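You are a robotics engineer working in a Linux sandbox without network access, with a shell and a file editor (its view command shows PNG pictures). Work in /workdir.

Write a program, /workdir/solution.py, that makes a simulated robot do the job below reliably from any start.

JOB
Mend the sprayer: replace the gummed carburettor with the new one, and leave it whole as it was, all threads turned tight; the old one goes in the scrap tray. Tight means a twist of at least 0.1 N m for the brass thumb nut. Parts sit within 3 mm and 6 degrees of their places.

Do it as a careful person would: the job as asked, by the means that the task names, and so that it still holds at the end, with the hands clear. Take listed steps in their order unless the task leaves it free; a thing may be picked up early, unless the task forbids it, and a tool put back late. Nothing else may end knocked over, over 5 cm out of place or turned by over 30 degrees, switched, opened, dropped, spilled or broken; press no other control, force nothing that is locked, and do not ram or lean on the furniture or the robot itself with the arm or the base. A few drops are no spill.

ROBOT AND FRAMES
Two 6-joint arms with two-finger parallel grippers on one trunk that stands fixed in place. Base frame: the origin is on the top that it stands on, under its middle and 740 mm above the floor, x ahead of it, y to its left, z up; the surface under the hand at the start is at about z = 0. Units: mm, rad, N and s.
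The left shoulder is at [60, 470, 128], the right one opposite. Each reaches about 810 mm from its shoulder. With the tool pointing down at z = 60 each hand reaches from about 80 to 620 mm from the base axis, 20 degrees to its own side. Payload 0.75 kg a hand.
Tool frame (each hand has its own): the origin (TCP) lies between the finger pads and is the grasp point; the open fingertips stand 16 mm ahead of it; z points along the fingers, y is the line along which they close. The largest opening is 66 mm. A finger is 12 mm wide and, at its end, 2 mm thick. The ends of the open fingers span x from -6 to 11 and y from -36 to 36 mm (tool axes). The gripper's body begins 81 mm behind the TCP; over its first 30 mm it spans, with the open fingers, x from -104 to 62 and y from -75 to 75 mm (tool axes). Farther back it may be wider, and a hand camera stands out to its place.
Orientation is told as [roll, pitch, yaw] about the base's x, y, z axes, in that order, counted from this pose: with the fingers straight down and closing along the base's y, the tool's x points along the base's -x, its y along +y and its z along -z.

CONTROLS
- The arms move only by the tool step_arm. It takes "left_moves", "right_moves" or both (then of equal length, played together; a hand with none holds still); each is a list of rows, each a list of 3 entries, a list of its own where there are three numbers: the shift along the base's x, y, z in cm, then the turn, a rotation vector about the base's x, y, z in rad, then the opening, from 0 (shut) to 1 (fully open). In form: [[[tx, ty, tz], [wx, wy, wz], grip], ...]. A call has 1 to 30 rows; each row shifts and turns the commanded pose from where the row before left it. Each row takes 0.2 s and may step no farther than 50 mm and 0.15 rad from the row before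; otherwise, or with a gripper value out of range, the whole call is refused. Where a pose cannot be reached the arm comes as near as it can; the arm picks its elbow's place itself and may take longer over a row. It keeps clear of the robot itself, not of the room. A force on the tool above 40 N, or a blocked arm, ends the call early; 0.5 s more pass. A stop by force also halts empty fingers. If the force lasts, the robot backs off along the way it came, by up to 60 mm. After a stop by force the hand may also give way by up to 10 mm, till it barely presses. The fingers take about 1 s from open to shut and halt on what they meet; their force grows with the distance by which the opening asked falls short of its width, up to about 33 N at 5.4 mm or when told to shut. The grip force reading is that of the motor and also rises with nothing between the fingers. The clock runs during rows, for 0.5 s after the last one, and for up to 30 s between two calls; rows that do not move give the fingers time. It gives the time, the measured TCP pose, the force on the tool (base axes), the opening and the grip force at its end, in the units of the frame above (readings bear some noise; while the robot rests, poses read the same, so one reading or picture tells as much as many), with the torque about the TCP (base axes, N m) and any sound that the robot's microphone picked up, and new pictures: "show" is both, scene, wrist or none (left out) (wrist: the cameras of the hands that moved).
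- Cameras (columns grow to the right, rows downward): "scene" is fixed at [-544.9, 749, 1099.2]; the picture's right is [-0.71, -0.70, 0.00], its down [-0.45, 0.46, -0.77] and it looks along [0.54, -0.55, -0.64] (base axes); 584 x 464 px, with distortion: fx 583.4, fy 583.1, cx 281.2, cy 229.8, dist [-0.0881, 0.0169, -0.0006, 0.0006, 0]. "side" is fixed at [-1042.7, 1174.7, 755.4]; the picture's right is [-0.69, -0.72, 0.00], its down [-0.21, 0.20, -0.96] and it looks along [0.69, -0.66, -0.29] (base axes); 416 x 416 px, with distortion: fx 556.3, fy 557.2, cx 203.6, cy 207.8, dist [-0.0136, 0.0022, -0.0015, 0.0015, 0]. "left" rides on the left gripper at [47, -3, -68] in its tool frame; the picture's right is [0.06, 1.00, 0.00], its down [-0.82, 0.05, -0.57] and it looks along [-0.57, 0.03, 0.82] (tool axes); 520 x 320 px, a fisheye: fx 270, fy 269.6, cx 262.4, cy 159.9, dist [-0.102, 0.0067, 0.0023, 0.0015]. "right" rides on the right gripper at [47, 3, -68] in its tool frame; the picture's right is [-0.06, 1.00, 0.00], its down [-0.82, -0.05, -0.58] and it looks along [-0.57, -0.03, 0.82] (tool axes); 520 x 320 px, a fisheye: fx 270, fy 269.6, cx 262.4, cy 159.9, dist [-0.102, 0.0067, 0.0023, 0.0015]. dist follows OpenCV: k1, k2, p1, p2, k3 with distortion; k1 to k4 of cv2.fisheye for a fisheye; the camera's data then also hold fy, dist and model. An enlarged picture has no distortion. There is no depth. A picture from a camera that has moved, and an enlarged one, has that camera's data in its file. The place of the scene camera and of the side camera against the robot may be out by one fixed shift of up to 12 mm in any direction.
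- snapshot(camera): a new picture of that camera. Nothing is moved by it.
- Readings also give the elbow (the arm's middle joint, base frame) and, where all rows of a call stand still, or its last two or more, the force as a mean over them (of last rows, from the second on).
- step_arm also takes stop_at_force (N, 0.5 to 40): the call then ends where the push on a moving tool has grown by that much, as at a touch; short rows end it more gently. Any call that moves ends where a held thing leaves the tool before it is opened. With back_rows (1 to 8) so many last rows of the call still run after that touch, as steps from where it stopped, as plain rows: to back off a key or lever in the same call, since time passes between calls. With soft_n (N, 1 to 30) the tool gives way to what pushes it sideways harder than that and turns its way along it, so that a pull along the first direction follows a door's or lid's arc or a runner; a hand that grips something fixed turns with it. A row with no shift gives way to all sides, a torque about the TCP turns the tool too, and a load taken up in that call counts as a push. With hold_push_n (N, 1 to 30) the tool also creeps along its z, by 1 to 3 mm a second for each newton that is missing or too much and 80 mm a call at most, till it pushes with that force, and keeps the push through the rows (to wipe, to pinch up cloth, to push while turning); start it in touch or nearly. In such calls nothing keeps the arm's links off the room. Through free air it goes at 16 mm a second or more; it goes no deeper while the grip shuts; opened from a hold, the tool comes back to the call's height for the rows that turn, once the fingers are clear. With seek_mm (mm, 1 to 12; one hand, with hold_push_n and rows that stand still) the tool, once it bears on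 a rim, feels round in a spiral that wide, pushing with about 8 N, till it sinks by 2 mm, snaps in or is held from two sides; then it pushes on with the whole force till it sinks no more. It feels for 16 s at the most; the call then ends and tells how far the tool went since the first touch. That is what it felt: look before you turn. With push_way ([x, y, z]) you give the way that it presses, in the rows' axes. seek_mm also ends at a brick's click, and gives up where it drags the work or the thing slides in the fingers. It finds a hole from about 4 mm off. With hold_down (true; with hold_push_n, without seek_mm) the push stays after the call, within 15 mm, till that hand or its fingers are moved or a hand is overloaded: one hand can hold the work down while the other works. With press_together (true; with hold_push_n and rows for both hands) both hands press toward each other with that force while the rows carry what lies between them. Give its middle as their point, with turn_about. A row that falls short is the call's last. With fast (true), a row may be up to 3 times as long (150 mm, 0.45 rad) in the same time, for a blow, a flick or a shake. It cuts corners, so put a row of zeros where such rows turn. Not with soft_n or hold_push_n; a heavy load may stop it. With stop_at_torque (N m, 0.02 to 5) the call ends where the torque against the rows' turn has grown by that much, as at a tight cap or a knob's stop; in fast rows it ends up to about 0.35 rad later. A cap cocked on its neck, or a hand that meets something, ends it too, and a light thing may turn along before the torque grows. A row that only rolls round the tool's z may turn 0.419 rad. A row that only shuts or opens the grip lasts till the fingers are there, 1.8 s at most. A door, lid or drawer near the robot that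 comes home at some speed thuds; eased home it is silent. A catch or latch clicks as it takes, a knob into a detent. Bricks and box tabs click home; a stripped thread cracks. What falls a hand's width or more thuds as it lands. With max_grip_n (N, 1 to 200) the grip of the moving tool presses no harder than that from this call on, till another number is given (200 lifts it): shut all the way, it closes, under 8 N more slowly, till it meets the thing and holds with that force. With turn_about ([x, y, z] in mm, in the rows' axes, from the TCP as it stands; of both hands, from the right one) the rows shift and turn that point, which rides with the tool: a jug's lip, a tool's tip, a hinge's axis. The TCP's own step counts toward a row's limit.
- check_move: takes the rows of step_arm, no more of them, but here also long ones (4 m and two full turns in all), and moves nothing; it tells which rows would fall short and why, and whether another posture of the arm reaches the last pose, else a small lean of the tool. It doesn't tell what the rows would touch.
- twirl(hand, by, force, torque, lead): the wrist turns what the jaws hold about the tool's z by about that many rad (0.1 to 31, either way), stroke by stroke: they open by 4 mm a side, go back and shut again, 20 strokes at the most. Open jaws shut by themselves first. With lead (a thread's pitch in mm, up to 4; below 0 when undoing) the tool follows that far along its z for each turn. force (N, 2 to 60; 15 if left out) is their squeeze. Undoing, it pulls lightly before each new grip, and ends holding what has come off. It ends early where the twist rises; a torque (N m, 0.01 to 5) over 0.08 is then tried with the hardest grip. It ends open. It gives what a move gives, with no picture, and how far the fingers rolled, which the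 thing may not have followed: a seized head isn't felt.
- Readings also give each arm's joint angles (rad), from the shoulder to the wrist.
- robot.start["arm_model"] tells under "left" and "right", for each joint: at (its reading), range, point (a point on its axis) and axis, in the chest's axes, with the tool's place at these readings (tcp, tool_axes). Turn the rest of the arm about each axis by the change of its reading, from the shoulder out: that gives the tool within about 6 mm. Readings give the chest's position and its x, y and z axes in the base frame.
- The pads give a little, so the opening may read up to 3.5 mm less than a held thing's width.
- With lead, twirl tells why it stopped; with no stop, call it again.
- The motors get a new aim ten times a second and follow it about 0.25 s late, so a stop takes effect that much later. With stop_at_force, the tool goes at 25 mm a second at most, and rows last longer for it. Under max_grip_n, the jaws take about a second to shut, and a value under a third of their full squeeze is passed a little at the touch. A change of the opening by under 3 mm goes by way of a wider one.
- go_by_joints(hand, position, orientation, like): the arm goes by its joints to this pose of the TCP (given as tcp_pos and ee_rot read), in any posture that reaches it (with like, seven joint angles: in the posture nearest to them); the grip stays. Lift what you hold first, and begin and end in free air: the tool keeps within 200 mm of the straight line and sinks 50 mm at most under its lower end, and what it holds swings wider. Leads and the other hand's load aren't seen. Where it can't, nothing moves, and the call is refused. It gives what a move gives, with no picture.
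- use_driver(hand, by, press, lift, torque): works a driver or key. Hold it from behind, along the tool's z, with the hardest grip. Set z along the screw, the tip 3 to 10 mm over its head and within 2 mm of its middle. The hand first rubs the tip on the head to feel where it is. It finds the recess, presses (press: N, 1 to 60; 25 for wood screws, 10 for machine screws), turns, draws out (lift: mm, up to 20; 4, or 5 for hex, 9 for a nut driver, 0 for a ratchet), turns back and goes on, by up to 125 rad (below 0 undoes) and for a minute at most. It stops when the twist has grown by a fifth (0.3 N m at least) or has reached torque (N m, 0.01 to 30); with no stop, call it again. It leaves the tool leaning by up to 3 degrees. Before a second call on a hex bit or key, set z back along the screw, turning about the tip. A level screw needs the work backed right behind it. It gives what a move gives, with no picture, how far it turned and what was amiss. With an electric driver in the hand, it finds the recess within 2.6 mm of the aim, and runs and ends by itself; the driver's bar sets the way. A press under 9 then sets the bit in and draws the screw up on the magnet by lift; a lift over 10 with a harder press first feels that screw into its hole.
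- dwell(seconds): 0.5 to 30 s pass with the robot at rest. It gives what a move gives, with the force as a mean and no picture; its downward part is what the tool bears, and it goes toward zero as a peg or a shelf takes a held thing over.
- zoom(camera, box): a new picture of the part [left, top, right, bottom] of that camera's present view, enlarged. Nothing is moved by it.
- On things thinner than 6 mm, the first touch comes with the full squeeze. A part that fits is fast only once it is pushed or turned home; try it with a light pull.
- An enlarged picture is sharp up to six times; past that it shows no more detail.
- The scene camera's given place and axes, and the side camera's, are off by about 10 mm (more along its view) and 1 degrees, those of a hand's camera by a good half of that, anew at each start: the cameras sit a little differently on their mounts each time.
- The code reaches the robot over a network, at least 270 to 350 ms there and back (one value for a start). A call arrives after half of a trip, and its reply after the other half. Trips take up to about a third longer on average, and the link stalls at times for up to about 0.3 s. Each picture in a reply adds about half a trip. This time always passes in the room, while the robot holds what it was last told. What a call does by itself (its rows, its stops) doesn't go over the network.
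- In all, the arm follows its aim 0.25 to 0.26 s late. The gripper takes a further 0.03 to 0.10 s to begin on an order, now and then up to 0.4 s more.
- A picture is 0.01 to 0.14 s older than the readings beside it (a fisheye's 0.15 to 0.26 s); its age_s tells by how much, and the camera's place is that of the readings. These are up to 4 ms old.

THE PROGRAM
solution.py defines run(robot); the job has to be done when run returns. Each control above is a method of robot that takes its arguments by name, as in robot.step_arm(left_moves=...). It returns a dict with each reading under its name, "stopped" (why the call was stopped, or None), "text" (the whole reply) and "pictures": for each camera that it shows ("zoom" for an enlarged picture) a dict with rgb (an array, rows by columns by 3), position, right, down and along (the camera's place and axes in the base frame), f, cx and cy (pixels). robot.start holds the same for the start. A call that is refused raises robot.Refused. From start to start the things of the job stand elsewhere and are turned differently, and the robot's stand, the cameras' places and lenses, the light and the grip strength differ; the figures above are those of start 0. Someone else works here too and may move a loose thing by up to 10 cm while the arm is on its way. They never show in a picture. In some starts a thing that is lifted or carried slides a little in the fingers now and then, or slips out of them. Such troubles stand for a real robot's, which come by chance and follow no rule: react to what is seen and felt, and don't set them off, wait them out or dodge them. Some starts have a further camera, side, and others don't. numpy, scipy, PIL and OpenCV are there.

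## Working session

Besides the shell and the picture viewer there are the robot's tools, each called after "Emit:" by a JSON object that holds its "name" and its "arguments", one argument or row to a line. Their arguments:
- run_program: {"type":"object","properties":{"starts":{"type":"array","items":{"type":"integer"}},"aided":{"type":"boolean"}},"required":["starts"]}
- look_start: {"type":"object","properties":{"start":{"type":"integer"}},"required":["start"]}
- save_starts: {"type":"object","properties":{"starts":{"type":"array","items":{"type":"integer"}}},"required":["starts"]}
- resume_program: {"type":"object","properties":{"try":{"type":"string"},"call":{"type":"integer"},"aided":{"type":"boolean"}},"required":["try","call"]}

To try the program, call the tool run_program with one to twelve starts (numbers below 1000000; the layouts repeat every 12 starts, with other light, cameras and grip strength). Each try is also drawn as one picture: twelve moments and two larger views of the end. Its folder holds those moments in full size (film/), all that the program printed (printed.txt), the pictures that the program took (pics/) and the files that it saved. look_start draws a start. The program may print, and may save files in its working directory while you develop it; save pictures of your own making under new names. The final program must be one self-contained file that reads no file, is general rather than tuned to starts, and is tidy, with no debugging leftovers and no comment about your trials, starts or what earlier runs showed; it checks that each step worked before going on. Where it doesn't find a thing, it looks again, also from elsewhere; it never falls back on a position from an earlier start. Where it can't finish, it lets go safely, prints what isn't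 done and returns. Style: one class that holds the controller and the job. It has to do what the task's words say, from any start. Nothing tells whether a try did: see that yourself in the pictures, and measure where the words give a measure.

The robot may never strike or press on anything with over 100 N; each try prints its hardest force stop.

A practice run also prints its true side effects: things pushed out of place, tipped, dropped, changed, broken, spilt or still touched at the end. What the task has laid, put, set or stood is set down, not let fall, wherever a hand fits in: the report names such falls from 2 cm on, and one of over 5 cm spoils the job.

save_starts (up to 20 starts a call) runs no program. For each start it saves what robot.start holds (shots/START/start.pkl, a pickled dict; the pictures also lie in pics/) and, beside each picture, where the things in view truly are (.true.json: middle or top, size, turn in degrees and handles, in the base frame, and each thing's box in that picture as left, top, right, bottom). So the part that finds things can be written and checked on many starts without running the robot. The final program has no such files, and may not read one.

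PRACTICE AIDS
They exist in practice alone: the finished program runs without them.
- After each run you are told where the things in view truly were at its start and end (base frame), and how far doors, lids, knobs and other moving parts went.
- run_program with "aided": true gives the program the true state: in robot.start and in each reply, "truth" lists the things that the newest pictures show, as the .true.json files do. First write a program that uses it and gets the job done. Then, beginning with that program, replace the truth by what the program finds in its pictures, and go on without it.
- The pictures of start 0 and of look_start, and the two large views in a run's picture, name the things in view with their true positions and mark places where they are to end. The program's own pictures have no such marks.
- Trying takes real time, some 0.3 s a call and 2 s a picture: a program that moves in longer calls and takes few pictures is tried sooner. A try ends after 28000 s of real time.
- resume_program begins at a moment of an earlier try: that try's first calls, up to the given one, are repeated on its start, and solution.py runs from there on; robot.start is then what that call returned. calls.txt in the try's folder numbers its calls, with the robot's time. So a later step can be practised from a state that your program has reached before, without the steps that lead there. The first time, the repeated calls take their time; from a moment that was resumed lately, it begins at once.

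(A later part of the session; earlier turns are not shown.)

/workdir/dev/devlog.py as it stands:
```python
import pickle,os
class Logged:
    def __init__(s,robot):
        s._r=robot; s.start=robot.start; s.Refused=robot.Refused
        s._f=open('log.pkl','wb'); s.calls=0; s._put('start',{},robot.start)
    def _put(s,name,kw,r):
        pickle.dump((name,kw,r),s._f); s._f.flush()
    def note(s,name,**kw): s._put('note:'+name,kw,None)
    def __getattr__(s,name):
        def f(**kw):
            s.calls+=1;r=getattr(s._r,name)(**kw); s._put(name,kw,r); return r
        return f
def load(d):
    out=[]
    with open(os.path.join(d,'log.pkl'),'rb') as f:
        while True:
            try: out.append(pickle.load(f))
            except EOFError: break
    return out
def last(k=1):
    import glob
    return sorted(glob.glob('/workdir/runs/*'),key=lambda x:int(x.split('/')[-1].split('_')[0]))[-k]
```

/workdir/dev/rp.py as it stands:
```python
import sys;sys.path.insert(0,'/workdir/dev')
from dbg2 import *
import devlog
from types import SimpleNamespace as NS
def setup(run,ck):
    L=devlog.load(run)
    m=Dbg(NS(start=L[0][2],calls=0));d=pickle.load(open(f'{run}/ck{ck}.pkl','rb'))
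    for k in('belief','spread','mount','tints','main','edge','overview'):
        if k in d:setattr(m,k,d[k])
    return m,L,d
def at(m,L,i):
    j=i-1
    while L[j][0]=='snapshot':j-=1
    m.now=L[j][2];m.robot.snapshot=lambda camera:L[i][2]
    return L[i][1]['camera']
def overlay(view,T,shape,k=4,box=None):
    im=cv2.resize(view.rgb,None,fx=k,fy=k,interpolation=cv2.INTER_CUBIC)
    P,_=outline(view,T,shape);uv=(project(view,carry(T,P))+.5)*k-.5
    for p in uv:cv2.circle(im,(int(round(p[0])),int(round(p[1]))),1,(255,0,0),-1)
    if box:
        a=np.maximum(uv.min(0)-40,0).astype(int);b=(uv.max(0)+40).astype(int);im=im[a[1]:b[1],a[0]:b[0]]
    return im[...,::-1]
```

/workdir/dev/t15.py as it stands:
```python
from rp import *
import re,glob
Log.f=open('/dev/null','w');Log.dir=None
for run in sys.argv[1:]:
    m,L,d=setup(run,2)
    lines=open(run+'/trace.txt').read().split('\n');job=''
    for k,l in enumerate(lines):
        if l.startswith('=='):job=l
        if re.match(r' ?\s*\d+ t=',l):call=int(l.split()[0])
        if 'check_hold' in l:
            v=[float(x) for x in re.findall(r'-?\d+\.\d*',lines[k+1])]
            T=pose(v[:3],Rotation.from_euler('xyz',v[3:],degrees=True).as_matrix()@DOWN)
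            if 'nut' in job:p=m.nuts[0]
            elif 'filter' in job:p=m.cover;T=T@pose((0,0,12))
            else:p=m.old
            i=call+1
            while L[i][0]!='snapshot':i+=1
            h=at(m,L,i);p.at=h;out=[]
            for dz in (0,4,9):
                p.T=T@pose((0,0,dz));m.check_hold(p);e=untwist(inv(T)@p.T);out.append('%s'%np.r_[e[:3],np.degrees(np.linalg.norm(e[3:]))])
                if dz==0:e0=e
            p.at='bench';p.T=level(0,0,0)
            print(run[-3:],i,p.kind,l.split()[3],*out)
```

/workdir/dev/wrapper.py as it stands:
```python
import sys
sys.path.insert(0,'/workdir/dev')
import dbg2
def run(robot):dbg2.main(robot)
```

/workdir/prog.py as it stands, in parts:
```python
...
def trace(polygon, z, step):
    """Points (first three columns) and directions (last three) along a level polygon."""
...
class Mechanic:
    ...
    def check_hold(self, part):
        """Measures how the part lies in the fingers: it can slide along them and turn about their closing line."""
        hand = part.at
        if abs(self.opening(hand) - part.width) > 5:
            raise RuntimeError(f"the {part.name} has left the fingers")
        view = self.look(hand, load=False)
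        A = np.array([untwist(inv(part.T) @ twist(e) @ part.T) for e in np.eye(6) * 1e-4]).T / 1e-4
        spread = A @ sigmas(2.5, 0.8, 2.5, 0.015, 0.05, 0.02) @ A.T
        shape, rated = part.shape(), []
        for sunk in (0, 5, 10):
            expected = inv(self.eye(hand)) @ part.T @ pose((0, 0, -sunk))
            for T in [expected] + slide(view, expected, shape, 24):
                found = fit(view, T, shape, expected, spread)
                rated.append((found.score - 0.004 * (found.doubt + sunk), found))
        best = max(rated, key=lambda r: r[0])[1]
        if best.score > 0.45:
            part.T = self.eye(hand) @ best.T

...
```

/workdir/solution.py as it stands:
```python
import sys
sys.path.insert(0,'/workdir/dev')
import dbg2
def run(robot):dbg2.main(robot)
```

```bash
cd /workdir && nproc && sed -i 's/^import devlog$/import devlog\nprog.filter_shape=prog.cover_shape/' dev/rp.py && for r in runs/024_start101 runs/024_start108 runs/023_start106 runs/022_start111; do OMP_NUM_THREADS=1 python3 dev/t15.py $r > /tmp/o_$(basename $r).txt 2>&1 & done; wait; cat /tmp/o_*.txt
```

```text
2
111 54 nut 0.48 [-0.   0.1  0.2  0. ] [ 0.4  0.2 -0.4  0.2] [ 0.4  0.2 -0.3  0.2]
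111 57 nut 0.85 [-0.   0.   0.   0.2] [ 0.4  0.  -0.5  0. ] [-4.3 -0.1  5.5  0.1]
111 99 nut 0.83 [-0.3  0.1  0.7  0.5] [-1.5  0.   2.2  0.7] [-1.4  0.   2.2  0.6]
111 102 nut 0.91 [-0.2 -0.   0.2  0. ] [-1.4 -0.1  1.8  1. ] [-1.4 -0.1  1.8  0.9]
111 118 shell 0.68 [-0.2  0.  -0.1  0.3] [-0.2  0.  -0.1  0.3] [-0.2  0.  -0.1  0.3]
111 120 shell 0.75 [ 0.  -0.   0.   0.2] [ 0.  -0.   0.   0.2] [ 0.  -0.   0.   0.2]
111 138 carb 0.73 [ 0.   0.  -0.   0.2] [0.  0.1 0.  0.2] [0.  0.1 0.  0.2]
111 142 carb 0.78 [ 0.   0.  -0.   0.1] [ 0.  -0.  -0.1  0.1] [ 0.  -0.  -0.1  0.1]
111 161 carb 0.97 [ 0.  -0.1  0.1  0.1] [ 0.  -0.1  0.1  0.1] [ 0.  -0.1  0.1  0.1]
111 163 carb 0.82 [-0.  -0.   0.1  0.1] [-0.1 -0.2  0.2  0.2] [-0.  -0.1  0.2  0.2]
111 171 carb 0.83 [0.  0.  0.1 0.1] [0.  0.  0.  0.1] [ 0.  -0.   0.1  0.1]
111 186 shell 0.82 [ 0.1 -0.1  0.1  0.2] [ 0.1 -0.1  0.1  0.2] [ 0.1 -0.1  0.1  0.2]
111 188 shell 0.78 [ 0.2 -0.   0.1  0.3] [ 0.2 -0.   0.1  0.3] [ 0.2 -0.   0.1  0.3]
111 195 shell 0.66 [0.4 0.1 0.4 0.7] [0.4 0.1 0.3 0.6] [0.4 0.1 0.3 0.6]
111 210 nut 0.96 [-0.2  0.1  0.   0.1] [ 0.   0.4 -0.5  0.4] [-0.   0.3 -0.4  0.3]
111 212 nut 0.91 [-0.1  0.  -0.   0.1] [ 0.1  0.3 -0.6  0.1] [ 0.1  0.3 -0.6  0.1]
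111 277 nut 0.92 [-0.1  0.1 -0.2  0. ] [ 0.1  0.4 -0.7  0.2] [ 0.1  0.3 -0.6  0.2]
111 279 nut 0.92 [-0.1 -0.   0.   0. ] [ 0.1  0.2 -0.4  0.3] [ 0.   0.2 -0.3  0.3]
106 58 nut 0.78 [-0.2  0.   0.4  0. ] [-1.7  0.   2.2  0.8] [ 0.2  0.  -0.1  0.4]
106 61 nut 0.88 [ 0.2 -0.  -0.3  0.7] [ 0.6  0.  -0.7  0.4] [ 0.5  0.  -0.7  0.4]
106 105 nut 0.79 [ 0.2  0.1 -0.4  0.5] [ 0.6  0.2 -0.9  0.2] [ 0.6  0.2 -0.9  0.2]
106 107 nut 0.92 [ 0.1  0.  -0.2  0.3] [-1.5 -0.   1.6  1.5] [-1.4 -0.   1.5  1.4]
106 125 shell 0.82 [ 0.1 -0.  -0.1  0.2] [ 0.1 -0.  -0.1  0.2] [ 0.1 -0.  -0.1  0.2]
106 127 shell 0.80 [ 0.1 -0.1 -0.   0.3] [ 0.1 -0.1 -0.1  0.3] [ 0.1 -0.1 -0.1  0.3]
106 143 carb 0.94 [0.1 0.  0.  0.3] [ 0.1 -0.   0.1  0.3] [ 0.1 -0.   0.1  0.3]
106 145 carb 0.96 [ 0.  0. -0.  0.] [ 0.  -0.   0.   0.1] [ 0.  -0.   0.   0.1]
106 166 carb 0.96 [ 0.  -0.1  0.   0.2] [ 0.  -0.1  0.   0.2] [ 0.  -0.1  0.   0.2]
106 170 carb 0.85 [ 0.  -0.1 -0.   0.1] [ 0.3 -0.8  0.6  0.8] [ 0.2 -0.8  0.6  0.7]
106 191 carb 0.90 [-0.  -0.   0.1  0.1] [-0.  -0.   0.   0.1] [-0.  -0.   0.   0.1]
106 193 carb 0.89 [ 0.1 -0.   0.1  0.1] [0.1 0.  0.1 0.1] [ 0.1 -0.1  0.2  0.2]
106 199 carb 0.84 [0. 0. 0. 0.] [ 0.  -0.2 -0.   1.6] [ 0.  -0.2 -0.   1.6]
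106 214 shell 0.42 [  0.2  -0.6 -14.3   0.3] [ -2.9  -0.4 -11.    2.2] [ 0. -0.  9.  0.]
106 216 shell 0.39 [  0.3  -0.4 -15.    1.6] [ -3.9   0.3 -10.3   2. ] [ 0. -0.  9.  0.]
106 223 shell 0.38 [ -0.9  -0.7 -13.8   0.9] [0. 0. 4. 0.] [ 0. -0.  9.  0.]
101 57 nut 0.84 [-0.  -0.1  0.   0.1] [-1.4 -0.1  1.8  1. ] [-4.   0.2  5.3  0.5]
101 59 nut 0.80 [-0.2 -0.   0.1  0.1] [ 0.1 -0.  -0.3  0.2] [-4.   0.2  5.   0.7]
101 102 nut 0.72 [ 0.  -0.  -0.2  0.2] [ 0.5 -0.  -0.8  0.1] [ 0.5 -0.  -0.8  0.2]
101 104 nut 0.96 [ 0.  -0.1  0.1  0.1] [ 0.4 -0.1 -0.3  0.3] [ 0.4 -0.1 -0.3  0.3]
101 123 shell 0.89 [0.1 0.  0.  0.1] [0.1 0.  0.  0.1] [0.1 0.  0.  0.1]
101 125 shell 0.68 [ 0.   0.2 -0.2  0.9] [ 0.   0.2 -0.1  0.9] [ 0.   0.2 -0.1  0.9]
101 134 shell 0.80 [ 0.   0.1 -0.1  0.5] [ 0.   0.1 -0.1  0.4] [ 0.   0.1 -0.1  0.4]
101 143 shell 0.76 [0.1 0.1 0.  0. ] [0.1 0.1 0.1 0. ] [0.1 0.1 0.1 0. ]
101 152 shell 0.77 [ 0.1 -0.   0.   0.1] [ 0.2 -0.1  0.1  0.3] [ 0.2 -0.1  0.1  0.3]
101 161 shell 0.90 [ 0.1 -0.   0.   0.1] [ 0.1 -0.   0.1  0.1] [ 0.1 -0.   0.1  0.1]
101 177 carb 0.92 [ 0.  -0.1  0.   0.1] [ 0.  -0.1  0.1  0.1] [ 0.  -0.1  0.1  0.1]
101 181 carb 0.88 [ 0.  -0.1  0.1  0.2] [ 0.  -0.1  0.1  0.2] [ 0.  -0.1  0.1  0.2]
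101 203 carb 0.86 [-0.1  0.1  0.1  0. ] [-0.1  0.1  0.1  0.1] [-0.1  0.1  0.1  0.1]
101 205 carb 0.47 [ 0.8 -0.6 -4.6  1. ] [ 0.8 -0.6 -4.6  1.1] [ 0.8 -0.6 -4.6  1.1]
101 214 carb 0.79 [-0.   0.1 -0.   0.1] [-0.   0.1  0.1  0.1] [-0.   0.1  0.1  0.1]
108 59 nut 0.84 [ 0.2  0.1 -0.3  0.4] [ 0.5  0.1 -0.7  0.2] [ 0.5  0.1 -0.7  0.2]
108 62 nut 1.00 [-0.1  0.  -0.   0.2] [-1.5 -0.   1.5  1.4] [-1.4 -0.   1.4  1.3]
108 104 nut 0.84 [0.  0.1 0.  0. ] [ 0.4  0.1 -0.4  0.3] [ 0.4  0.1 -0.4  0.3]
108 107 nut 0.84 [ 0.1  0.  -0.   0.1] [ 0.5  0.1 -0.5  0.2] [ 0.4  0.1 -0.5  0.2]
108 125 shell 0.78 [ 0.1 -0.   0.   0.1] [ 0.1 -0.1  0.1  0.1] [ 0.1 -0.1  0.1  0.1]
108 127 shell 0.83 [ 0.1 -0.1  0.   0.1] [ 0.1 -0.1  0.   0.1] [ 0.1 -0.1  0.   0.1]
108 145 carb 0.94 [ 0.1  0.1 -0.   0.3] [0.1 0.1 0.1 0.2] [0.1 0.1 0.1 0.2]
108 147 carb 0.96 [ 0.   0.1 -0.   0.2] [0.  0.1 0.1 0.2] [0.  0.1 0.1 0.2]
108 168 carb 0.97 [-0.  -0.2  0.   0.2] [-0.  -0.2  0.1  0.2] [-0.  -0.2  0.1  0.2]
108 172 carb 0.91 [ 0.  -0.1  0.1  0.2] [ 0.  -0.1  0.   0.2] [ 0.  -0.1  0.   0.2]
108 192 carb 0.93 [-0.   0.  -0.1  0.3] [-0.1 -0.2  0.1  0.4] [-0.1 -0.2  0.1  0.4]
108 194 carb 0.90 [-0.1  0.  -0.1  0.2] [-0.1 -0.1 -0.   0.3] [-0.1 -0.1 -0.   0.3]
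108 217 carb 0.86 [ 0.1 -0.  -0.   0.1] [0.1 0.  0.1 0.1] [0.1 0.  0.1 0.1]
108 219 carb 0.86 [-0.  -0.1 -0.   0.1] [-0.  -0.1  0.   0.1] [-0.  -0.1  0.   0.1]
108 228 carb 0.79 [ 0.  -0.1 -0.   0.1] [-0.  -0.1  0.1  0.1] [-0.  -0.1  0.1  0.1]
108 243 shell 0.92 [-0.  -0.   0.   0.1] [-0.  -0.   0.1  0.1] [-0.  -0.   0.1  0.1]
108 246 shell 0.86 [-0.   0.   0.1  0.1] [-0.   0.   0.1  0.1] [-0.   0.   0.1  0.1]
108 254 shell 0.80 [-0.1 -0.   0.   0.2] [-0.1 -0.   0.   0.2] [-0.2 -0.   0.   0.2]
108 269 nut 0.48 [-0.9  2.3 -3.2  0.1] [-1.   2.6 -3.5  0.2] [-0.5  0.5 -0.9  0.9]
108 271 nut 0.52 [-0.7  2.5 -3.3  0.2] [-0.5 -0.1 -0.2  0.8] [-0.5 -0.1 -0.2  0.8]
108 338 nut 0.60 [ 1.8  1.6 -2.9  0.5] [-2.  -0.8  2.6  0.3] [-1.9 -0.8  2.5  0.1]
108 340 nut 0.75 [ 0.1  0.1 -0.1  0.3] [ 0.4  0.4 -0.5  0.1] [ 0.4  0.3 -0.5  0.1]
```

```bash
cd /workdir && python3 - <<'EOF'
s=open('prog.py').read()
a='''        for sunk in (0, 5, 10):
'''
assert a in s
s=s.replace(a,'''        for sunk in (0,) if part.kind == "nut" else (0, 5, 10, 15):
''')
open('prog.py','w').write(s)
EOF
cp dev/wrapper.py solution.py
```

```text
(no output)
```

Emit:
{"name": "run_program", "arguments": {
  "starts": [106,101]
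}}

```text
start 106: the program ran to its end; ended at 973 s after 435 calls; force stops 0; side effects: none; picture: runs/025_start106/film.png
truly, at the start (base frame, mm): new carburettor middle [38.0, 120.0, 15.0], turned -140.0 degrees; cream filter housing middle [145.0, 60.0, 178.0], turned -90.0 degrees; yellow filter foam middle [145.0, 60.0, 186.0], turned -90.0 degrees; black filter cover middle [145.0, 60.0, 194.0], turned -90.0 degrees; brass thumb nut middle [145.0, 82.0, 211.0], turned -90.0 degrees; brass thumb nut middle [145.0, 38.0, 211.0], turned -90.0 degrees; gummed carburettor middle [141.0, 60.0, 157.0], turned -90.0 degrees; scrap tray top [44.0, -165.0, 4.0], turned 147.0 degrees; carburettor leaflet middle [351.0, 72.0, 133.0], turned -89.0 degrees
truly, at the end (base frame, mm): new carburettor middle [140.0, 61.0, 157.0], turned -90.0 degrees; cream filter housing middle [145.0, 61.0, 178.0], turned -90.0 degrees; yellow filter foam middle [144.0, 61.0, 186.0], turned -90.0 degrees; black filter cover middle [144.0, 61.0, 194.0], turned -90.0 degrees; brass thumb nut middle [145.0, 82.0, 211.0], turned 50.0 degrees; brass thumb nut middle [145.0, 38.0, 211.0], turned 5.0 degrees; gummed carburettor middle [44.0, -161.0, 19.0], turned 151.0 degrees; scrap tray top [44.0, -165.0, 4.0], turned 147.0 degrees; carburettor leaflet middle [351.0, 72.0, 133.0], turned -89.0 degrees
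Trying to tighten the first nut: stopped in row 1 (left hand): the held thing left the tool; the commanded pose is now the measured one
The sprayer is mended.

start 101: the program ran to its end; ended at 925 s after 400 calls; force stops 0; side effects: none; picture: runs/025_start101/film.png
truly, at the start (base frame, mm): new carburettor middle [-3.0, -147.0, 15.0], turned -36.0 degrees; cream filter housing middle [145.0, -40.0, 178.0], turned -90.0 degrees; black filter cover middle [145.0, -40.0, 194.0], turned -90.0 degrees; brass thumb nut middle [145.0, -18.0, 211.0], turned -90.0 degrees; brass thumb nut middle [145.0, -62.0, 211.0], turned -90.0 degrees; gummed carburettor middle [141.0, -40.0, 157.0], turned -90.0 degrees; scrap tray top [142.0, -291.0, 4.0], turned -101.0 degrees; scrap tray middle [142.0, -291.0, 12.0], turned -101.0 degrees
truly, at the end (base frame, mm): new carburettor middle [140.0, -40.0, 157.0], turned -90.0 degrees; cream filter housing middle [145.0, -41.0, 178.0], turned -88.0 degrees; black filter cover middle [145.0, -41.0, 194.0], turned -88.0 degrees; brass thumb nut middle [145.0, -18.0, 211.0], turned -42.0 degrees; brass thumb nut middle [145.0, -62.0, 211.0], turned -11.0 degrees; gummed carburettor middle [153.0, -277.0, 19.0], turned 113.0 degrees; scrap tray top [142.0, -291.0, 4.0], turned -101.0 degrees; scrap tray middle [142.0, -291.0, 12.0], turned -101.0 degrees
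The sprayer is mended.
```

```bash
cd /workdir; cat > sm.sh <<'EOF'
#!/bin/bash
# sm.sh rundir : short summary
grep -n "^==\|RECOVER\|check_hold\|held\|inspect\|measure\|sits" $1/trace.txt | awk '{$1=$1};1' | sed 's/^\([0-9]*\): /\1:/' | awk '/held/{printf " | %s",substr($0,index($0,"held"));next}{printf "\n%s",substr($0,1,110)}' | head -${2:-120}; echo
EOF
chmod +x sm.sh; ./sm.sh runs/025_start106
```

```text
1:== find the sprayer calls 0 t=0 real 0
9:fit 2 inspect 0.93 doubt 0.8 [ 8.5 -0.9 -6.9] [ 0.4 1.6 -0.2]
13:fit 3 inspect 0.78 doubt 1.6 [11.3 5.3 -2.4] [ 1. -0.9 -0.8]
20:fit 4 inspect 0.89 doubt 1.2 [-0.2 -0.4 0.8] [ 0.8 0. -0.4]
21:fit 5 inspect 0.87 doubt 0.3 [-0.2 0.3 0.1] [-0.2 0.1 -0. ]
22:fit 6 inspect 0.97 doubt 0.7 [ 0.4 0.2 -0.2] [-0. 0.2 -0. ]
23:fit 7 inspect 0.87 doubt 0.4 [ 0.2 -0.1 0. ] [ 0.2 -0. -0.1]
24:fit 8 inspect 0.81 doubt 0.6 [-0.1 -0.2 -0.1] [ 0.2 -0.1 0.2]
25:fit 9 inspect 0.83 doubt 0.5 [-0.1 0. 0. ] [-0.2 0.1 0.2]
30:== take off the first nut calls 18 t=46 real 63
32:fit 10 inspect 0.81 doubt 3.2 [1. 0.1 1.2] [-0.3 -0. -0.1]
68:fit 11 check_hold 0.79 doubt 0.5 [0.9 0.1 1.4] [ 0. -0.8 -0. ] | held [ 0.1 0.1 17.6] [-0. -0.8 0. ]
71:fit 12 check_hold 0.83 doubt 0.4 [ 0.8 -0. -0.7] [ 0. 0.9 -0. ] | held [-0.7 0. 18.3] [-0. 0.1 0. ]
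79:== take off the second nut calls 65 t=177 real 163
81:fit 13 inspect 0.82 doubt 1.6 [-0.5 0.6 0.4] [-0.1 -0.1 0.1]
115:fit 14 check_hold 0.80 doubt 0.5 [ 1. -0.1 -0.3] [ 0. 1. -0.] | held [-0. -0.1 19.3] [-0. 1. 0.]
118:fit 15 check_hold 0.96 doubt 0.2 [ 0.1 0.1 -0.7] [ 0. 1. -0.] | held [-0.2 0. 20. ] [-0. 2. 0.]
126:== take off the filter cover calls 109 t=284 real 287
128:fit 16 inspect 0.89 doubt 0.2 [ 0.2 -0.1 0. ] [-0. 0.1 -0.1]
138:fit 17 check_hold 0.87 doubt 0.3 [-0.3 0.4 0.3] [ 0.1 -0.3 -0.1] | held [ 2.2 0.1 19.9] [-0.1 -0.2 0.3]
141:fit 18 check_hold 0.91 doubt 0.0 [ 0. 0. -0.1] [-0.1 -0.1 -0.1] | held [ 2.2 0.1 19.9] [ 0. -0.3 0.4]
149:== take off the filter housing calls 129 t=329 real 331
151:fit 19 inspect 0.89 doubt 2.6 [-0.7 -0.3 0.6] [-0.1 -0. -0.1]
159:fit 20 check_hold 0.81 doubt 0.3 [-0.1 -0.2 1.2] [-0.1 0. 0.1] | held [ 1.6 0.2 15. ] [ 0.3 0.3 -0.2]
162:fit 21 check_hold 0.90 doubt 1.1 [-0. 0. 2.6] [-0. 0.6 -0.2] | held [ 1.7 0.2 17.3] [0.3 0.9 0.1]
170:== put the gummed carburettor in the scrap tray calls 147 t=368 real 378
172:fit 22 inspect 0.73 doubt 0.3 [-0.2 0. 0.3] [ 0.1 0. -0.1]
180:fit 23 check_hold 0.97 doubt 1.0 [-0.4 -0.4 0.5] [ 0.2 -0.5 -0.2] | held [ 2.5 0.2 27.1] [-0. 0.4 90.2]
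183:fit 24 check_hold 0.93 doubt 0.2 [ 0.1 0.1 -0.1] [ 0.6 -0.3 0.2] | held [ 2.4 0.1 32.2] [-0.6 0.2 90. ]
194:fit 25 measure 0.96 doubt 1.2 [ 0.5 -3.6 1.7] [-0.4 0.2 -0.5]
196:fit 26 measure 0.97 doubt 0.3 [-0.3 -0.1 0.4] [-0.2 -0. 0. ]
204:fit 27 check_hold 0.96 doubt 0.1 [-0. -0.4 0.3] [-0.2 -0.2 -0.1] | held [ 3.4 -0.2 26.2] [ 0.2 -0.3 89.7]
210:fit 28 check_hold 0.91 doubt 0.0 [-0. 0.1 -0.1] [ 0.1 -0. -0. ] | held [ 3.3 -0.2 26.3] [ 0.1 -0.3 89.8]
220:== fit the new carburettor calls 190 t=459 real 467
224:fit 29 measure 0.87 doubt 0.3 [ 1.6 -0.3 0.5] [ 0. -0. -1.]
227:fit 30 measure 0.91 doubt 0.7 [-0.2 -2.3 0.5] [ 0.1 -0. -1.5]
229:fit 31 measure 0.89 doubt 3.1 [ 1.1 -1. 1.3] [ 0.2 -0. 0.1]
237:fit 32 check_hold 0.88 doubt 0.3 [ 0.3 -0.3 1. ] [ 0.4 -0.2 -0.1] | held [ 5.3 0.1 26.6] [11.2 -0.1 90.1]
240:fit 33 check_hold 0.91 doubt 0.1 [ 0. 0.3 -0.3] [ 0. -0.2 0.1] | held [ 5. 0.1 27. ] [11.2 -0.3 90. ]
248:fit 34 check_hold 0.86 doubt 4.4 [ 0. -0.3 5. ] [-1.6 0.1 -0.1] | held [ 5.3 0.1 26.8] [11.3 -0.3 89.9]
252:fit 35 inspect 0.81 doubt 2.0 [-0. -0.6 -0. ] [-0.1 0.4 -0.2]
253:== refit the filter housing calls 218 t=521 real 514
256:fit 36 measure 0.95 doubt 0.1 [ 0.4 0.2 -0.1] [-0.1 -0.1 0.1]
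258:fit 37 measure 0.94 doubt 0.5 [ 0.1 -0.1 -0.5] [-0.2 0. 0. ]
266:fit 38 check_hold 0.80 doubt 0.5 [-0.3 0.6 -0.3] [ 0.2 -0.1 0. ] | held [ 2.7 0.3 16.2] [ -0.1 -0. -179.9]
269:fit 39 check_hold 0.89 doubt 0.0 [-0.1 -0. 0.1] [-0.1 0. 0. ] | held [ 2.6 0.3 16. ] [ -0. -0. -179.9]
277:fit 40 check_hold 0.77 doubt 0.0 [-0. -0. -0.] [ 0. 0.3 -0.1] | held [ 2.6 0.4 16.1] [ -0. 0.3 -179.8]
281:fit 41 inspect 0.81 doubt 0.5 [-0.3 -0.1 0.2] [ 0.1 0. -0.1]
282:== refit the filter cover calls 242 t=570 real 560
285:fit 42 measure 0.94 doubt 0.2 [-0.9 0.9 -0.2] [ 0. 0.1 -0.6]
287:fit 43 measure 0.89 doubt 0.8 [ 0.3 -0.1 -0.6] [-0. 0.1 0.4]
297:fit 44 check_hold 0.88 doubt 0.2 [-0. 0.2 -0.7] [-0. -0.4 -0.2] | held [ 3.6 0.2 21.1] [ 0. -0.3 0. ]
300:fit 45 check_hold 0.87 doubt 0.0 [ 0. -0.1 0. ] [0.1 0. 0.1] | held [ 3.6 0.1 21.1] [-0. -0.3 -0.1]
306:fit 46 check_hold 0.78 doubt 0.0 [ 0. 0. -0.2] [-0. -0.1 -0.1] | held [ 3.6 0.2 21.2] [-0. -0.4 0. ]
310:fit 47 inspect 0.70 doubt 1.0 [-0.3 -0.5 -0.2] [-0. -0.1 0. ]
311:== tighten the first nut calls 266 t=624 real 601
314:fit 48 measure 1.00 doubt 0.4 [-0.6 0.5 -0.1] [ 0. -0. 4.1]
316:fit 49 measure 0.73 doubt 0.0 [ 0.2 -0.2 -0.1] [-0. -0. -0.] | held thing left the tool; the commanded p
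324:RECOVER [('gummed carburettor', 'tray'), ('new carburettor', 'engine'), ('filter housing with its foam', '
337:fit 50 measure 0.84 doubt 0.2 [ 1.6 -1.1 -0. ] [-0. -0. 0.4]
339:fit 51 measure 0.00 doubt 0.0 [ 0. -0.1 -0. ] [ 0. 0. -0.]
343:fit 52 measure 0.96 doubt 0.0 [0.4 0.8 0. ] [-0. -0. 0.1]
346:fit 53 measure 0.88 doubt 0.0 [ 0.5 0.3 -0.1] [-0. 0. -0.4]
348:fit 54 measure 0.88 doubt 0.0 [-0.2 0.1 0.1] [-0. 0. -0.]
356:fit 55 check_hold 0.88 doubt 0.0 [-0. -0.2 0.1] [ 0.1 0. -0. ] | held [ 1. 0.2 19.2] [-0. -0. 89.9]
359:fit 56 check_hold 0.84 doubt 0.0 [-0.1 -0. 0.2] [ 0.1 0. -0. ] | held [ 1.1 0.2 19. ] [-0.1 -0. 90. ]
361:fit 57 inspect 0.87 doubt 0.6 [-0.4 -0.2 0. ] [-0. -0. 0.]
408:fit 58 inspect 0.80 doubt 2.0 [ 0.3 -0.3 -0.7] [ 0. -0. 0.1]
409:fit 59 sits 0.86 doubt 2.7 [1. 0.4 0.3] [ 0. 0.1 -0. ]
410:== tighten the second nut calls 362 t=809 real 783
413:fit 60 measure 0.95 doubt 0.1 [-1.2 0.1 -0.1] [ 0. 0. -0.7]
415:fit 61 measure 0.95 doubt 0.1 [-0.4 -0.2 0.2] [ 0. -0. -0.]
423:fit 62 check_hold 0.42 doubt 0.2 [-0.1 0.3 0.4] [ 0.1 -0. -0. ] | held [ 1.8 -1.5 18.6] [ 0.4 0.1 30.1]
426:fit 63 check_hold 0.32 doubt 0.2 [0.1 0.4 0.2] [-0. 0.1 -0. ] | held [ 1.8 -1.5 18.6] [ 0.4 0.1 30.1]
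428:fit 64 inspect 0.67 doubt 0.2 [-0.1 0. 0. ] [-0.1 -0.1 -0.2]
440:fit 65 check_hold 0.56 doubt 0.4 [0.2 0.6 0.5] [-0. 0.1 -0. ] | held [ 1.4 -1.1 18.1] [ 0.4 0.2 30.1]
442:fit 66 inspect 0.67 doubt 0.4 [ 0.2 0.2 -0.1] [-0. 0. -0.1]
484:fit 67 inspect 0.73 doubt 1.0 [-0.4 -0.3 -0.1] [-0.1 -0. 0.3]
485:fit 68 sits 0.61 doubt 1.4 [0.6 0.6 0.3] [-0. 0.1 -0. ]
486:== clear the left hand calls 433 t=966 real 939
488:== clear the right hand calls 434 t=971 real 942
```

View /workdir/runs/025_start106/film.png

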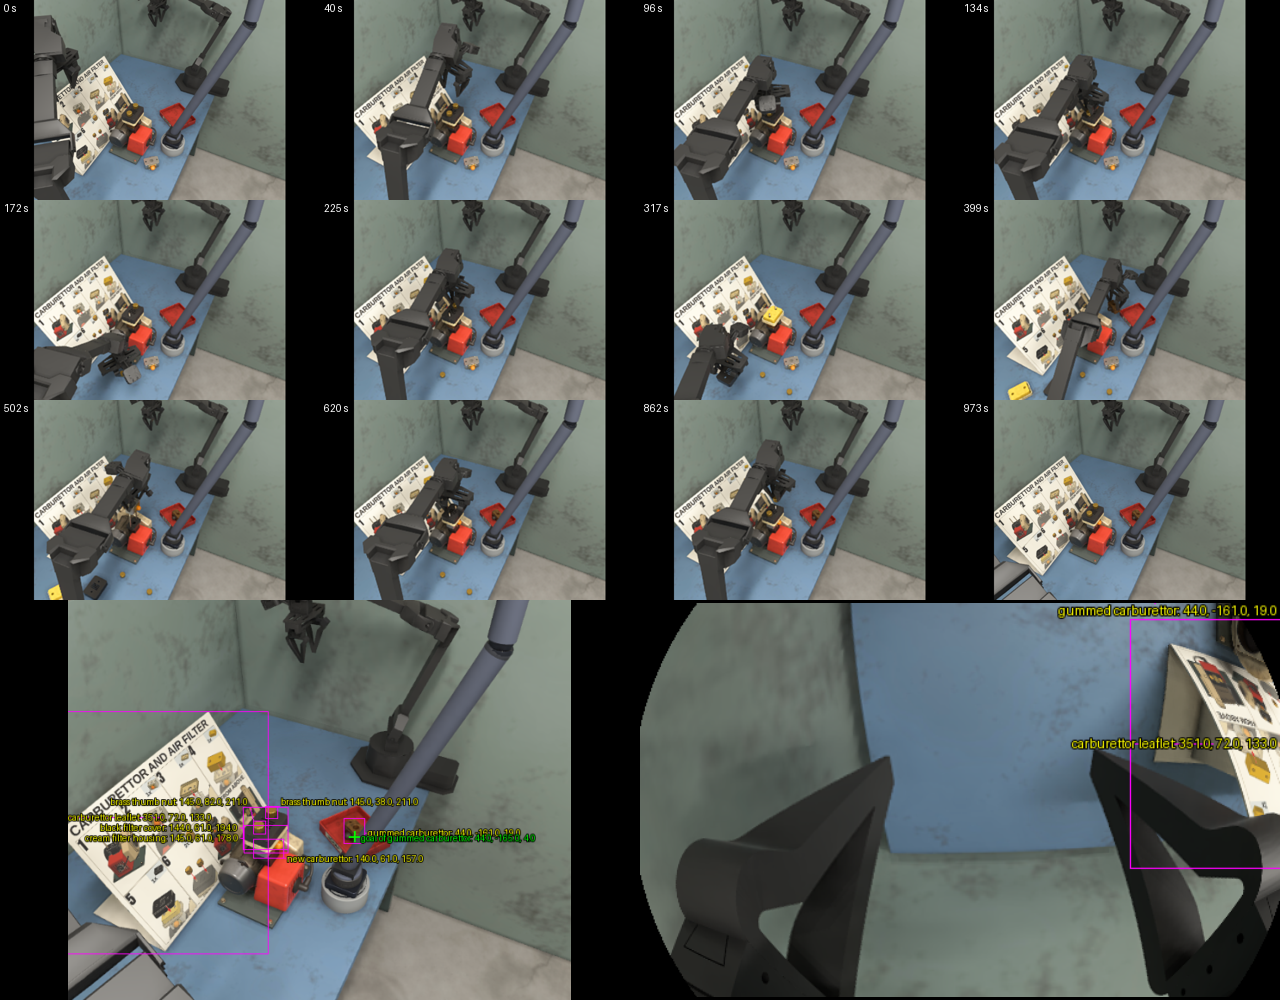

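```bash
cd /workdir && sed -n '149,168p;255,281p;311,347p' runs/025_start106/trace.txt | cut -c1-165
```

```text
== take off the filter housing calls 129 t=329 real 331
130 t=335 l follow n=11 [152.2  55.9 263.1] [  0.4  -0.2 -90.3] F [-2.3 11.7 -7. ] Mz -0.05 o 65.8 g 0.1 
    fit 19 inspect 0.89 doubt 2.6 [-0.7 -0.3  0.6] [-0.1 -0.  -0.1]
132 t=337 l close_in.go n=3 [151.4  55.4 214.9] [  0.1   1.3 -90.7] F [  2.8 -15.    4.4] Mz 0.05 o 65.8 g 0.1 
133 t=338 l aim n=5 [149.7  58.7 212.6] [  0.2  -0.2 -90.8] F [  3.6 -13.2   4.4] Mz -0.05 o 65.8 g 0.2 
134 t=341 l close_in n=8 [149.5  59.2 192. ] [  0.2  -0.4 -90.8] F [  3.1 -13.    3.5] Mz 0.0 o 65.8 g 0.0 
135 t=342 l close_in n=2 [149.4  60.  187.9] [  0.2  -0.3 -90.8] F [  2.9 -13.4   4.5] Mz 0.01 o 65.8 g 0.1 
136 t=344 l grasp n=1 [149.3  60.1 188.1] [  0.2  -0.3 -90.8] F [ 1.4 -5.5  0.1] Mz -0.04 o 55.4 g 32.7 
137 t=347 l take_off n=11 [149.   60.1 241.4] [  0.2  -0.5 -90.6] F [-0.9  7.2 -6.4] Mz -0.03 o 55.4 g 32.8 
138 t=348 l take_off.rise n=1 [148.8  61.5 265.5] [  0.3  -0.8 -90.5] F [-2.7 12.1 -6.7] Mz -0.04 o 55.4 g 33.5 
    fit 20 check_hold 0.81 doubt 0.3 [-0.1 -0.2  1.2] [-0.1  0.   0.1]
      held [ 1.6  0.2 15. ] [ 0.3  0.3 -0.2]
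140 t=355 l follow n=21 [282.5 375.1 122.5] [  -0.    -1.2 -120.1] F [0.8 0.1 3.5] Mz -0.02 o 55.4 g 33.0 
    fit 21 check_hold 0.90 doubt 1.1 [-0.   0.   2.6] [-0.   0.6 -0.2]
      held [ 1.7  0.2 17.3] [0.3 0.9 0.1]
142 t=358 l set_down.go n=4 [283.4 375.3  59.3] [   0.4   -1.1 -120.4] F [ 2.1 -0.7  3.7] Mz -0.05 o 55.4 g 32.7 
143 t=360 l aim n=5 [284.1 375.3  52.4] [   0.1   -0.8 -119.8] F [ 1.7 -0.8  4.1] Mz -0.02 o 55.4 g 32.7 
144 t=362 l lower n=8 [284.3 374.8  24.1] [   0.2   -1.  -119.8] F [ 2.1 -0.7  4.4] Mz -0.06 o 55.4 g 32.9 
145 t=364 l lower n=16 [284.6 374.5  18.6] [   0.3   -1.  -119.8] F [ 4.9 -2.  -1.5] Mz 0.06 o 55.4 g 33.0 row 7 (left hand): the force on the tool changed by as muc
146 t=366 l release n=1 [284.5 374.5  18.6] [   0.3   -1.  -119.8] F [ 1.8  0.  -1.2] Mz 0.0 o 66.1 g 0.1 
    search 1 other 0.89 [283.  375.6   0.   60. ] 0.3s
    fit 36 measure 0.95 doubt 0.1 [ 0.4  0.2 -0.1] [-0.1 -0.1  0.1]
221 t=532 l pick_up.go n=4 [285.  377.8  53.5] [-0.2 -0.  59.9] F [ 1.4 -0.5  4.6] Mz -0.03 o 66.0 g 0.2 
    fit 37 measure 0.94 doubt 0.5 [ 0.1 -0.1 -0.5] [-0.2  0.   0. ]
223 t=534 l close_in.go n=1 [285.  377.9  47.7] [-0.   0.  60.4] F [ 0.4 -0.2  4.8] Mz -0.02 o 66.0 g 0.1 
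224 t=536 l aim n=5 [284.8 378.   39.6] [ 0.2  0.  60.3] F [ 1.7 -0.8  4.3] Mz -0.03 o 66.0 g 0.0 
225 t=538 l close_in n=7 [284.6 377.6  19.7] [ 0.1  0.1 60.2] F [ 0.7 -0.2  3.5] Mz -0.04 o 66.0 g 0.1 
226 t=539 l close_in n=2 [285.  377.5  15.9] [ 0.1  0.1 60.2] F [2.6 0.3 7.2] Mz -0.07 o 66.0 g 0.1 
227 t=541 l grasp n=1 [285.4 377.2  15.8] [-0.   0.1 60.3] F [ 3.8 -0.3  6.5] Mz -0.02 o 55.1 g 32.5 
228 t=542 l pick_up.rise n=3 [279.5 379.6  32.3] [ 1.5  0.2 60.5] F [ 0.9  0.1 -8.7] Mz 0.05 o 55.1 g 32.7 
229 t=544 l pick_up.rise n=3 [280.4 379.7  98.9] [ 1.4  0.  60.7] F [ 1.2  1.1 -6.3] Mz 0.05 o 55.1 g 32.7 
    fit 38 check_hold 0.80 doubt 0.5 [-0.3  0.6 -0.3] [ 0.2 -0.1  0. ]
      held [ 2.7  0.3 16.2] [  -0.1   -0.  -179.9]
231 t=550 l follow n=22 [152.4  61.9 271.8] [-1.1 -0.6 89.1] F [ 0.7 -2.8  4.9] Mz 0.02 o 55.1 g 32.8 
    fit 39 check_hold 0.89 doubt 0.0 [-0.1 -0.   0.1] [-0.1  0.   0. ]
      held [ 2.6  0.3 16. ] [  -0.    -0.  -179.9]
233 t=553 l aim n=7 [148.2  63.2 225.1] [ 0.  -1.2 89.3] F [  2.8 -12.4   4.5] Mz -0.04 o 55.1 g 32.7 
234 t=555 l aim n=6 [147.2  63.7 232.5] [ 0.1 -0.2 89.3] F [  2.3 -15.5   4.7] Mz 0.01 o 55.1 g 32.4 
235 t=557 l aim n=5 [148.1  64.3 232.3] [ 0.1 -0.2 89.3] F [  2.7 -14.6   5.5] Mz 0.03 o 55.1 g 32.4 
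236 t=560 l lower n=12 [148.   64.5 217.5] [ 0.  -0.2 89.2] F [  2.  -12.9   4.5] Mz 0.02 o 55.1 g 32.5 
237 t=562 l lower n=6 [147.7  64.9 195. ] [ 0.  -0.1 89.1] F [  3.3 -14.2   3.7] Mz 0.04 o 55.1 g 32.2 
238 t=566 l lower n=17 [147.3  65.2 189.7] [-0.3  1.5 89. ] F [-1.6  5.9 -6.5] Mz 0.01 o 55.1 g 32.6 row 16 (left hand): the force on the tool changed by as much as 
    fit 40 check_hold 0.77 doubt 0.0 [-0. -0. -0.] [ 0.   0.3 -0.1]
      held [ 2.6  0.4 16.1] [  -0.     0.3 -179.8]
240 t=569 l release n=1 [147.7  65.3 189.9] [-0.3  1.5 89. ] F [-0.2  1.5 -0.8] Mz -0.01 o 65.9 g 0.0 
241 t=570 l slide_on.rise n=3 [147.1  67.7 249.7] [-0.1  0.9 89.1] F [-2.5 11.  -6.3] Mz 0.05 o 65.9 g 0.1 
    fit 41 inspect 0.81 doubt 0.5 [-0.3 -0.1  0.2] [ 0.1  0.  -0.1]
== tighten the first nut calls 266 t=624 real 601
267 t=633 l follow n=23 [118.6 210.8 126.5] [ -0.2  -0.9 149.6] F [ 0.4 -1.   4.1] Mz 0.0 o 39.9 g 0.1 
    search 1 brass 0.79 [120.3 210.9   0.    0. ] 0.0s
    fit 48 measure 1.00 doubt 0.4 [-0.6  0.5 -0.1] [ 0.  -0.   4.1]
269 t=636 l pick_up.go n=5 [119.7 212.4  49. ] [ -0.1  -0.2 150. ] F [ 0.3 -0.9  3.8] Mz 0.04 o 39.9 g 0.0 
    fit 49 measure 0.73 doubt 0.0 [ 0.2 -0.2 -0.1] [-0. -0. -0.]
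271 t=638 l close_in.go n=1 [119.2 211.9  42.9] [  0.1  -0.  150.1] F [ 0.5 -0.7  4.3] Mz 0.03 o 39.9 g 0.0 
272 t=639 l aim n=5 [118.2 211.6  34.4] [  0.1  -0.  150.1] F [ 0.8 -1.   5.2] Mz -0.01 o 39.9 g 0.1 
273 t=641 l close_in n=4 [118.3 211.8  23.9] [  0.2  -0.  150.1] F [ 0.9 -1.5  4.9] Mz 0.0 o 39.9 g 0.1 
274 t=642 l close_in n=2 [118.  211.4  19.9] [  0.1  -0.  150. ] F [ 0.8 -2.8  5.1] Mz 0.04 o 39.9 g 0.1 
275 t=644 l grasp n=1 [118.4 211.3  19.7] [  0.2   0.1 150. ] F [-0.3 -1.3  7.7] Mz 0.08 o 18.5 g 33.2 
276 t=645 l pick_up.rise n=3 [117.2 217.   36.4] [ -0.7  -0.7 150.3] F [ 0.   0.2 -7. ] Mz 0.06 o 1.9 g 0.1 
277 t=646 l pick_up.rise n=3 [117.3 216.6  38.2] [ -0.8  -0.7 150.3] F [0.6 2.3 2.6] Mz 0.01 o 0.0 g 26.0 row 1 (left hand): the held thing left the tool; the comman
RECOVER [('gummed carburettor', 'tray'), ('new carburettor', 'engine'), ('filter housing with its foam', 'engine'), ('filter cover', 'engine'), ('thumb nut', 'left')
278 t=648 l recover n=1 [117.3 216.5  38. ] [ -0.8  -0.7 150.4] F [0.8 1.5 2.9] Mz 0.01 o 36.2 g 0.0 
279 t=650 l recover.rise n=5 [117.8 218.5 132. ] [ -1.6  -1.2 150.6] F [ 0.2 -0.5 -6.5] Mz -0.03 o 36.2 g 0.0 
280 t=651 r recover n=1 [ 300.9 -406.7  330.4] [-1.   2.3 -0. ] F [ 0.1 -0.3 -0.5] Mz 0.02 o 66.3 g 0.1 
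281 t=653 l follow n=8 [130.6 164.9 318.1] [  0.9   0.5 134.4] F [-2.2  7.1 -6.8] Mz 0.04 o 36.2 g 0.1 
283 t=655 l look_around n=3 [131.5 164.3 318.9] [   0.7    0.4 -166.4] F [-1.3  4.8 -6.5] Mz -0.03 o 36.2 g 0.0 
285 t=657 l look_around n=3 [131.2 164.9 319. ] [   0.4    0.3 -107.1] F [-1.5  5.2 -4.9] Mz 0.03 o 36.2 g 0.1 
287 t=659 l look_around n=3 [130.3 164.3 319.2] [  0.4   0.4 -47.4] F [-1.7  3.8 -4.7] Mz 0.03 o 36.2 g 0.1 
289 t=661 l look_around n=3 [130.3 164.3 319.3] [ 0.8  0.6 12. ] F [-1.4  4.1 -3.2] Mz 0.02 o 36.2 g 0.0 
291 t=663 l look_around n=3 [131.1 162.4 319.3] [ 0.8  0.3 71.4] F [ 1.1 -6.6  5. ] Mz 0.0 o 36.2 g 0.0 
    search 6 brass 0.74 [118.8 216.9   0.    0. ] 0.1s
293 t=666 l follow n=8 [118.4 220.3 120.4] [ 0.1  0.3 60.8] F [ 1.8 -5.3  1. ] Mz 0.01 o 40.0 g 0.1 
    search 1 brass 0.78 [116.3 216.9   0.    0. ] 0.0s
    fit 50 measure 0.84 doubt 0.2 [ 1.6 -1.1 -0. ] [-0.  -0.   0.4]
295 t=669 l pick_up.go n=4 [119.1 216.9  53. ] [-0.5  0.4 60. ] F [ 1.1 -0.6  4.2] Mz 0.02 o 40.0 g 0.1 
    fit 51 measure 0.00 doubt 0.0 [ 0.  -0.1 -0. ] [ 0.  0. -0.]
297 t=671 l pick_up.rise n=4 [118.6 220.1 121.3] [ 0.2 -0.6 60.3] F [-1.  -0.6 -6.9] Mz -0.03 o 40.0 g 0.0 
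298 t=672 l follow n=1 [118.7 217.7 122.3] [-0.2 -0.  60.3] F [ 0.   2.9 -2.3] Mz -0.02 o 40.0 g 0.0 
    search 1 brass 0.31 [190.3 253.3   0.    0. ] 0.0s
    fit 52 measure 0.96 doubt 0.0 [0.4 0.8 0. ] [-0.  -0.   0.1]
300 t=675 l follow n=4 [190.2 250.9 121.8] [-0.3  0.5 89.4] F [ 4.6 -7.6  1.2] Mz -0.07 o 40.0 g 0.1 
    search 1 brass 0.80 [190.7 254.1   0.    0. ] 0.0s
    fit 53 measure 0.88 doubt 0.0 [ 0.5  0.3 -0.1] [-0.   0.  -0.4]
302 t=677 l pick_up.go n=5 [191.5 255.3  53.2] [-0.4  0.6 89.9] F [-0.2 -1.5  4.2] Mz -0.08 o 40.0 g 0.0 
```

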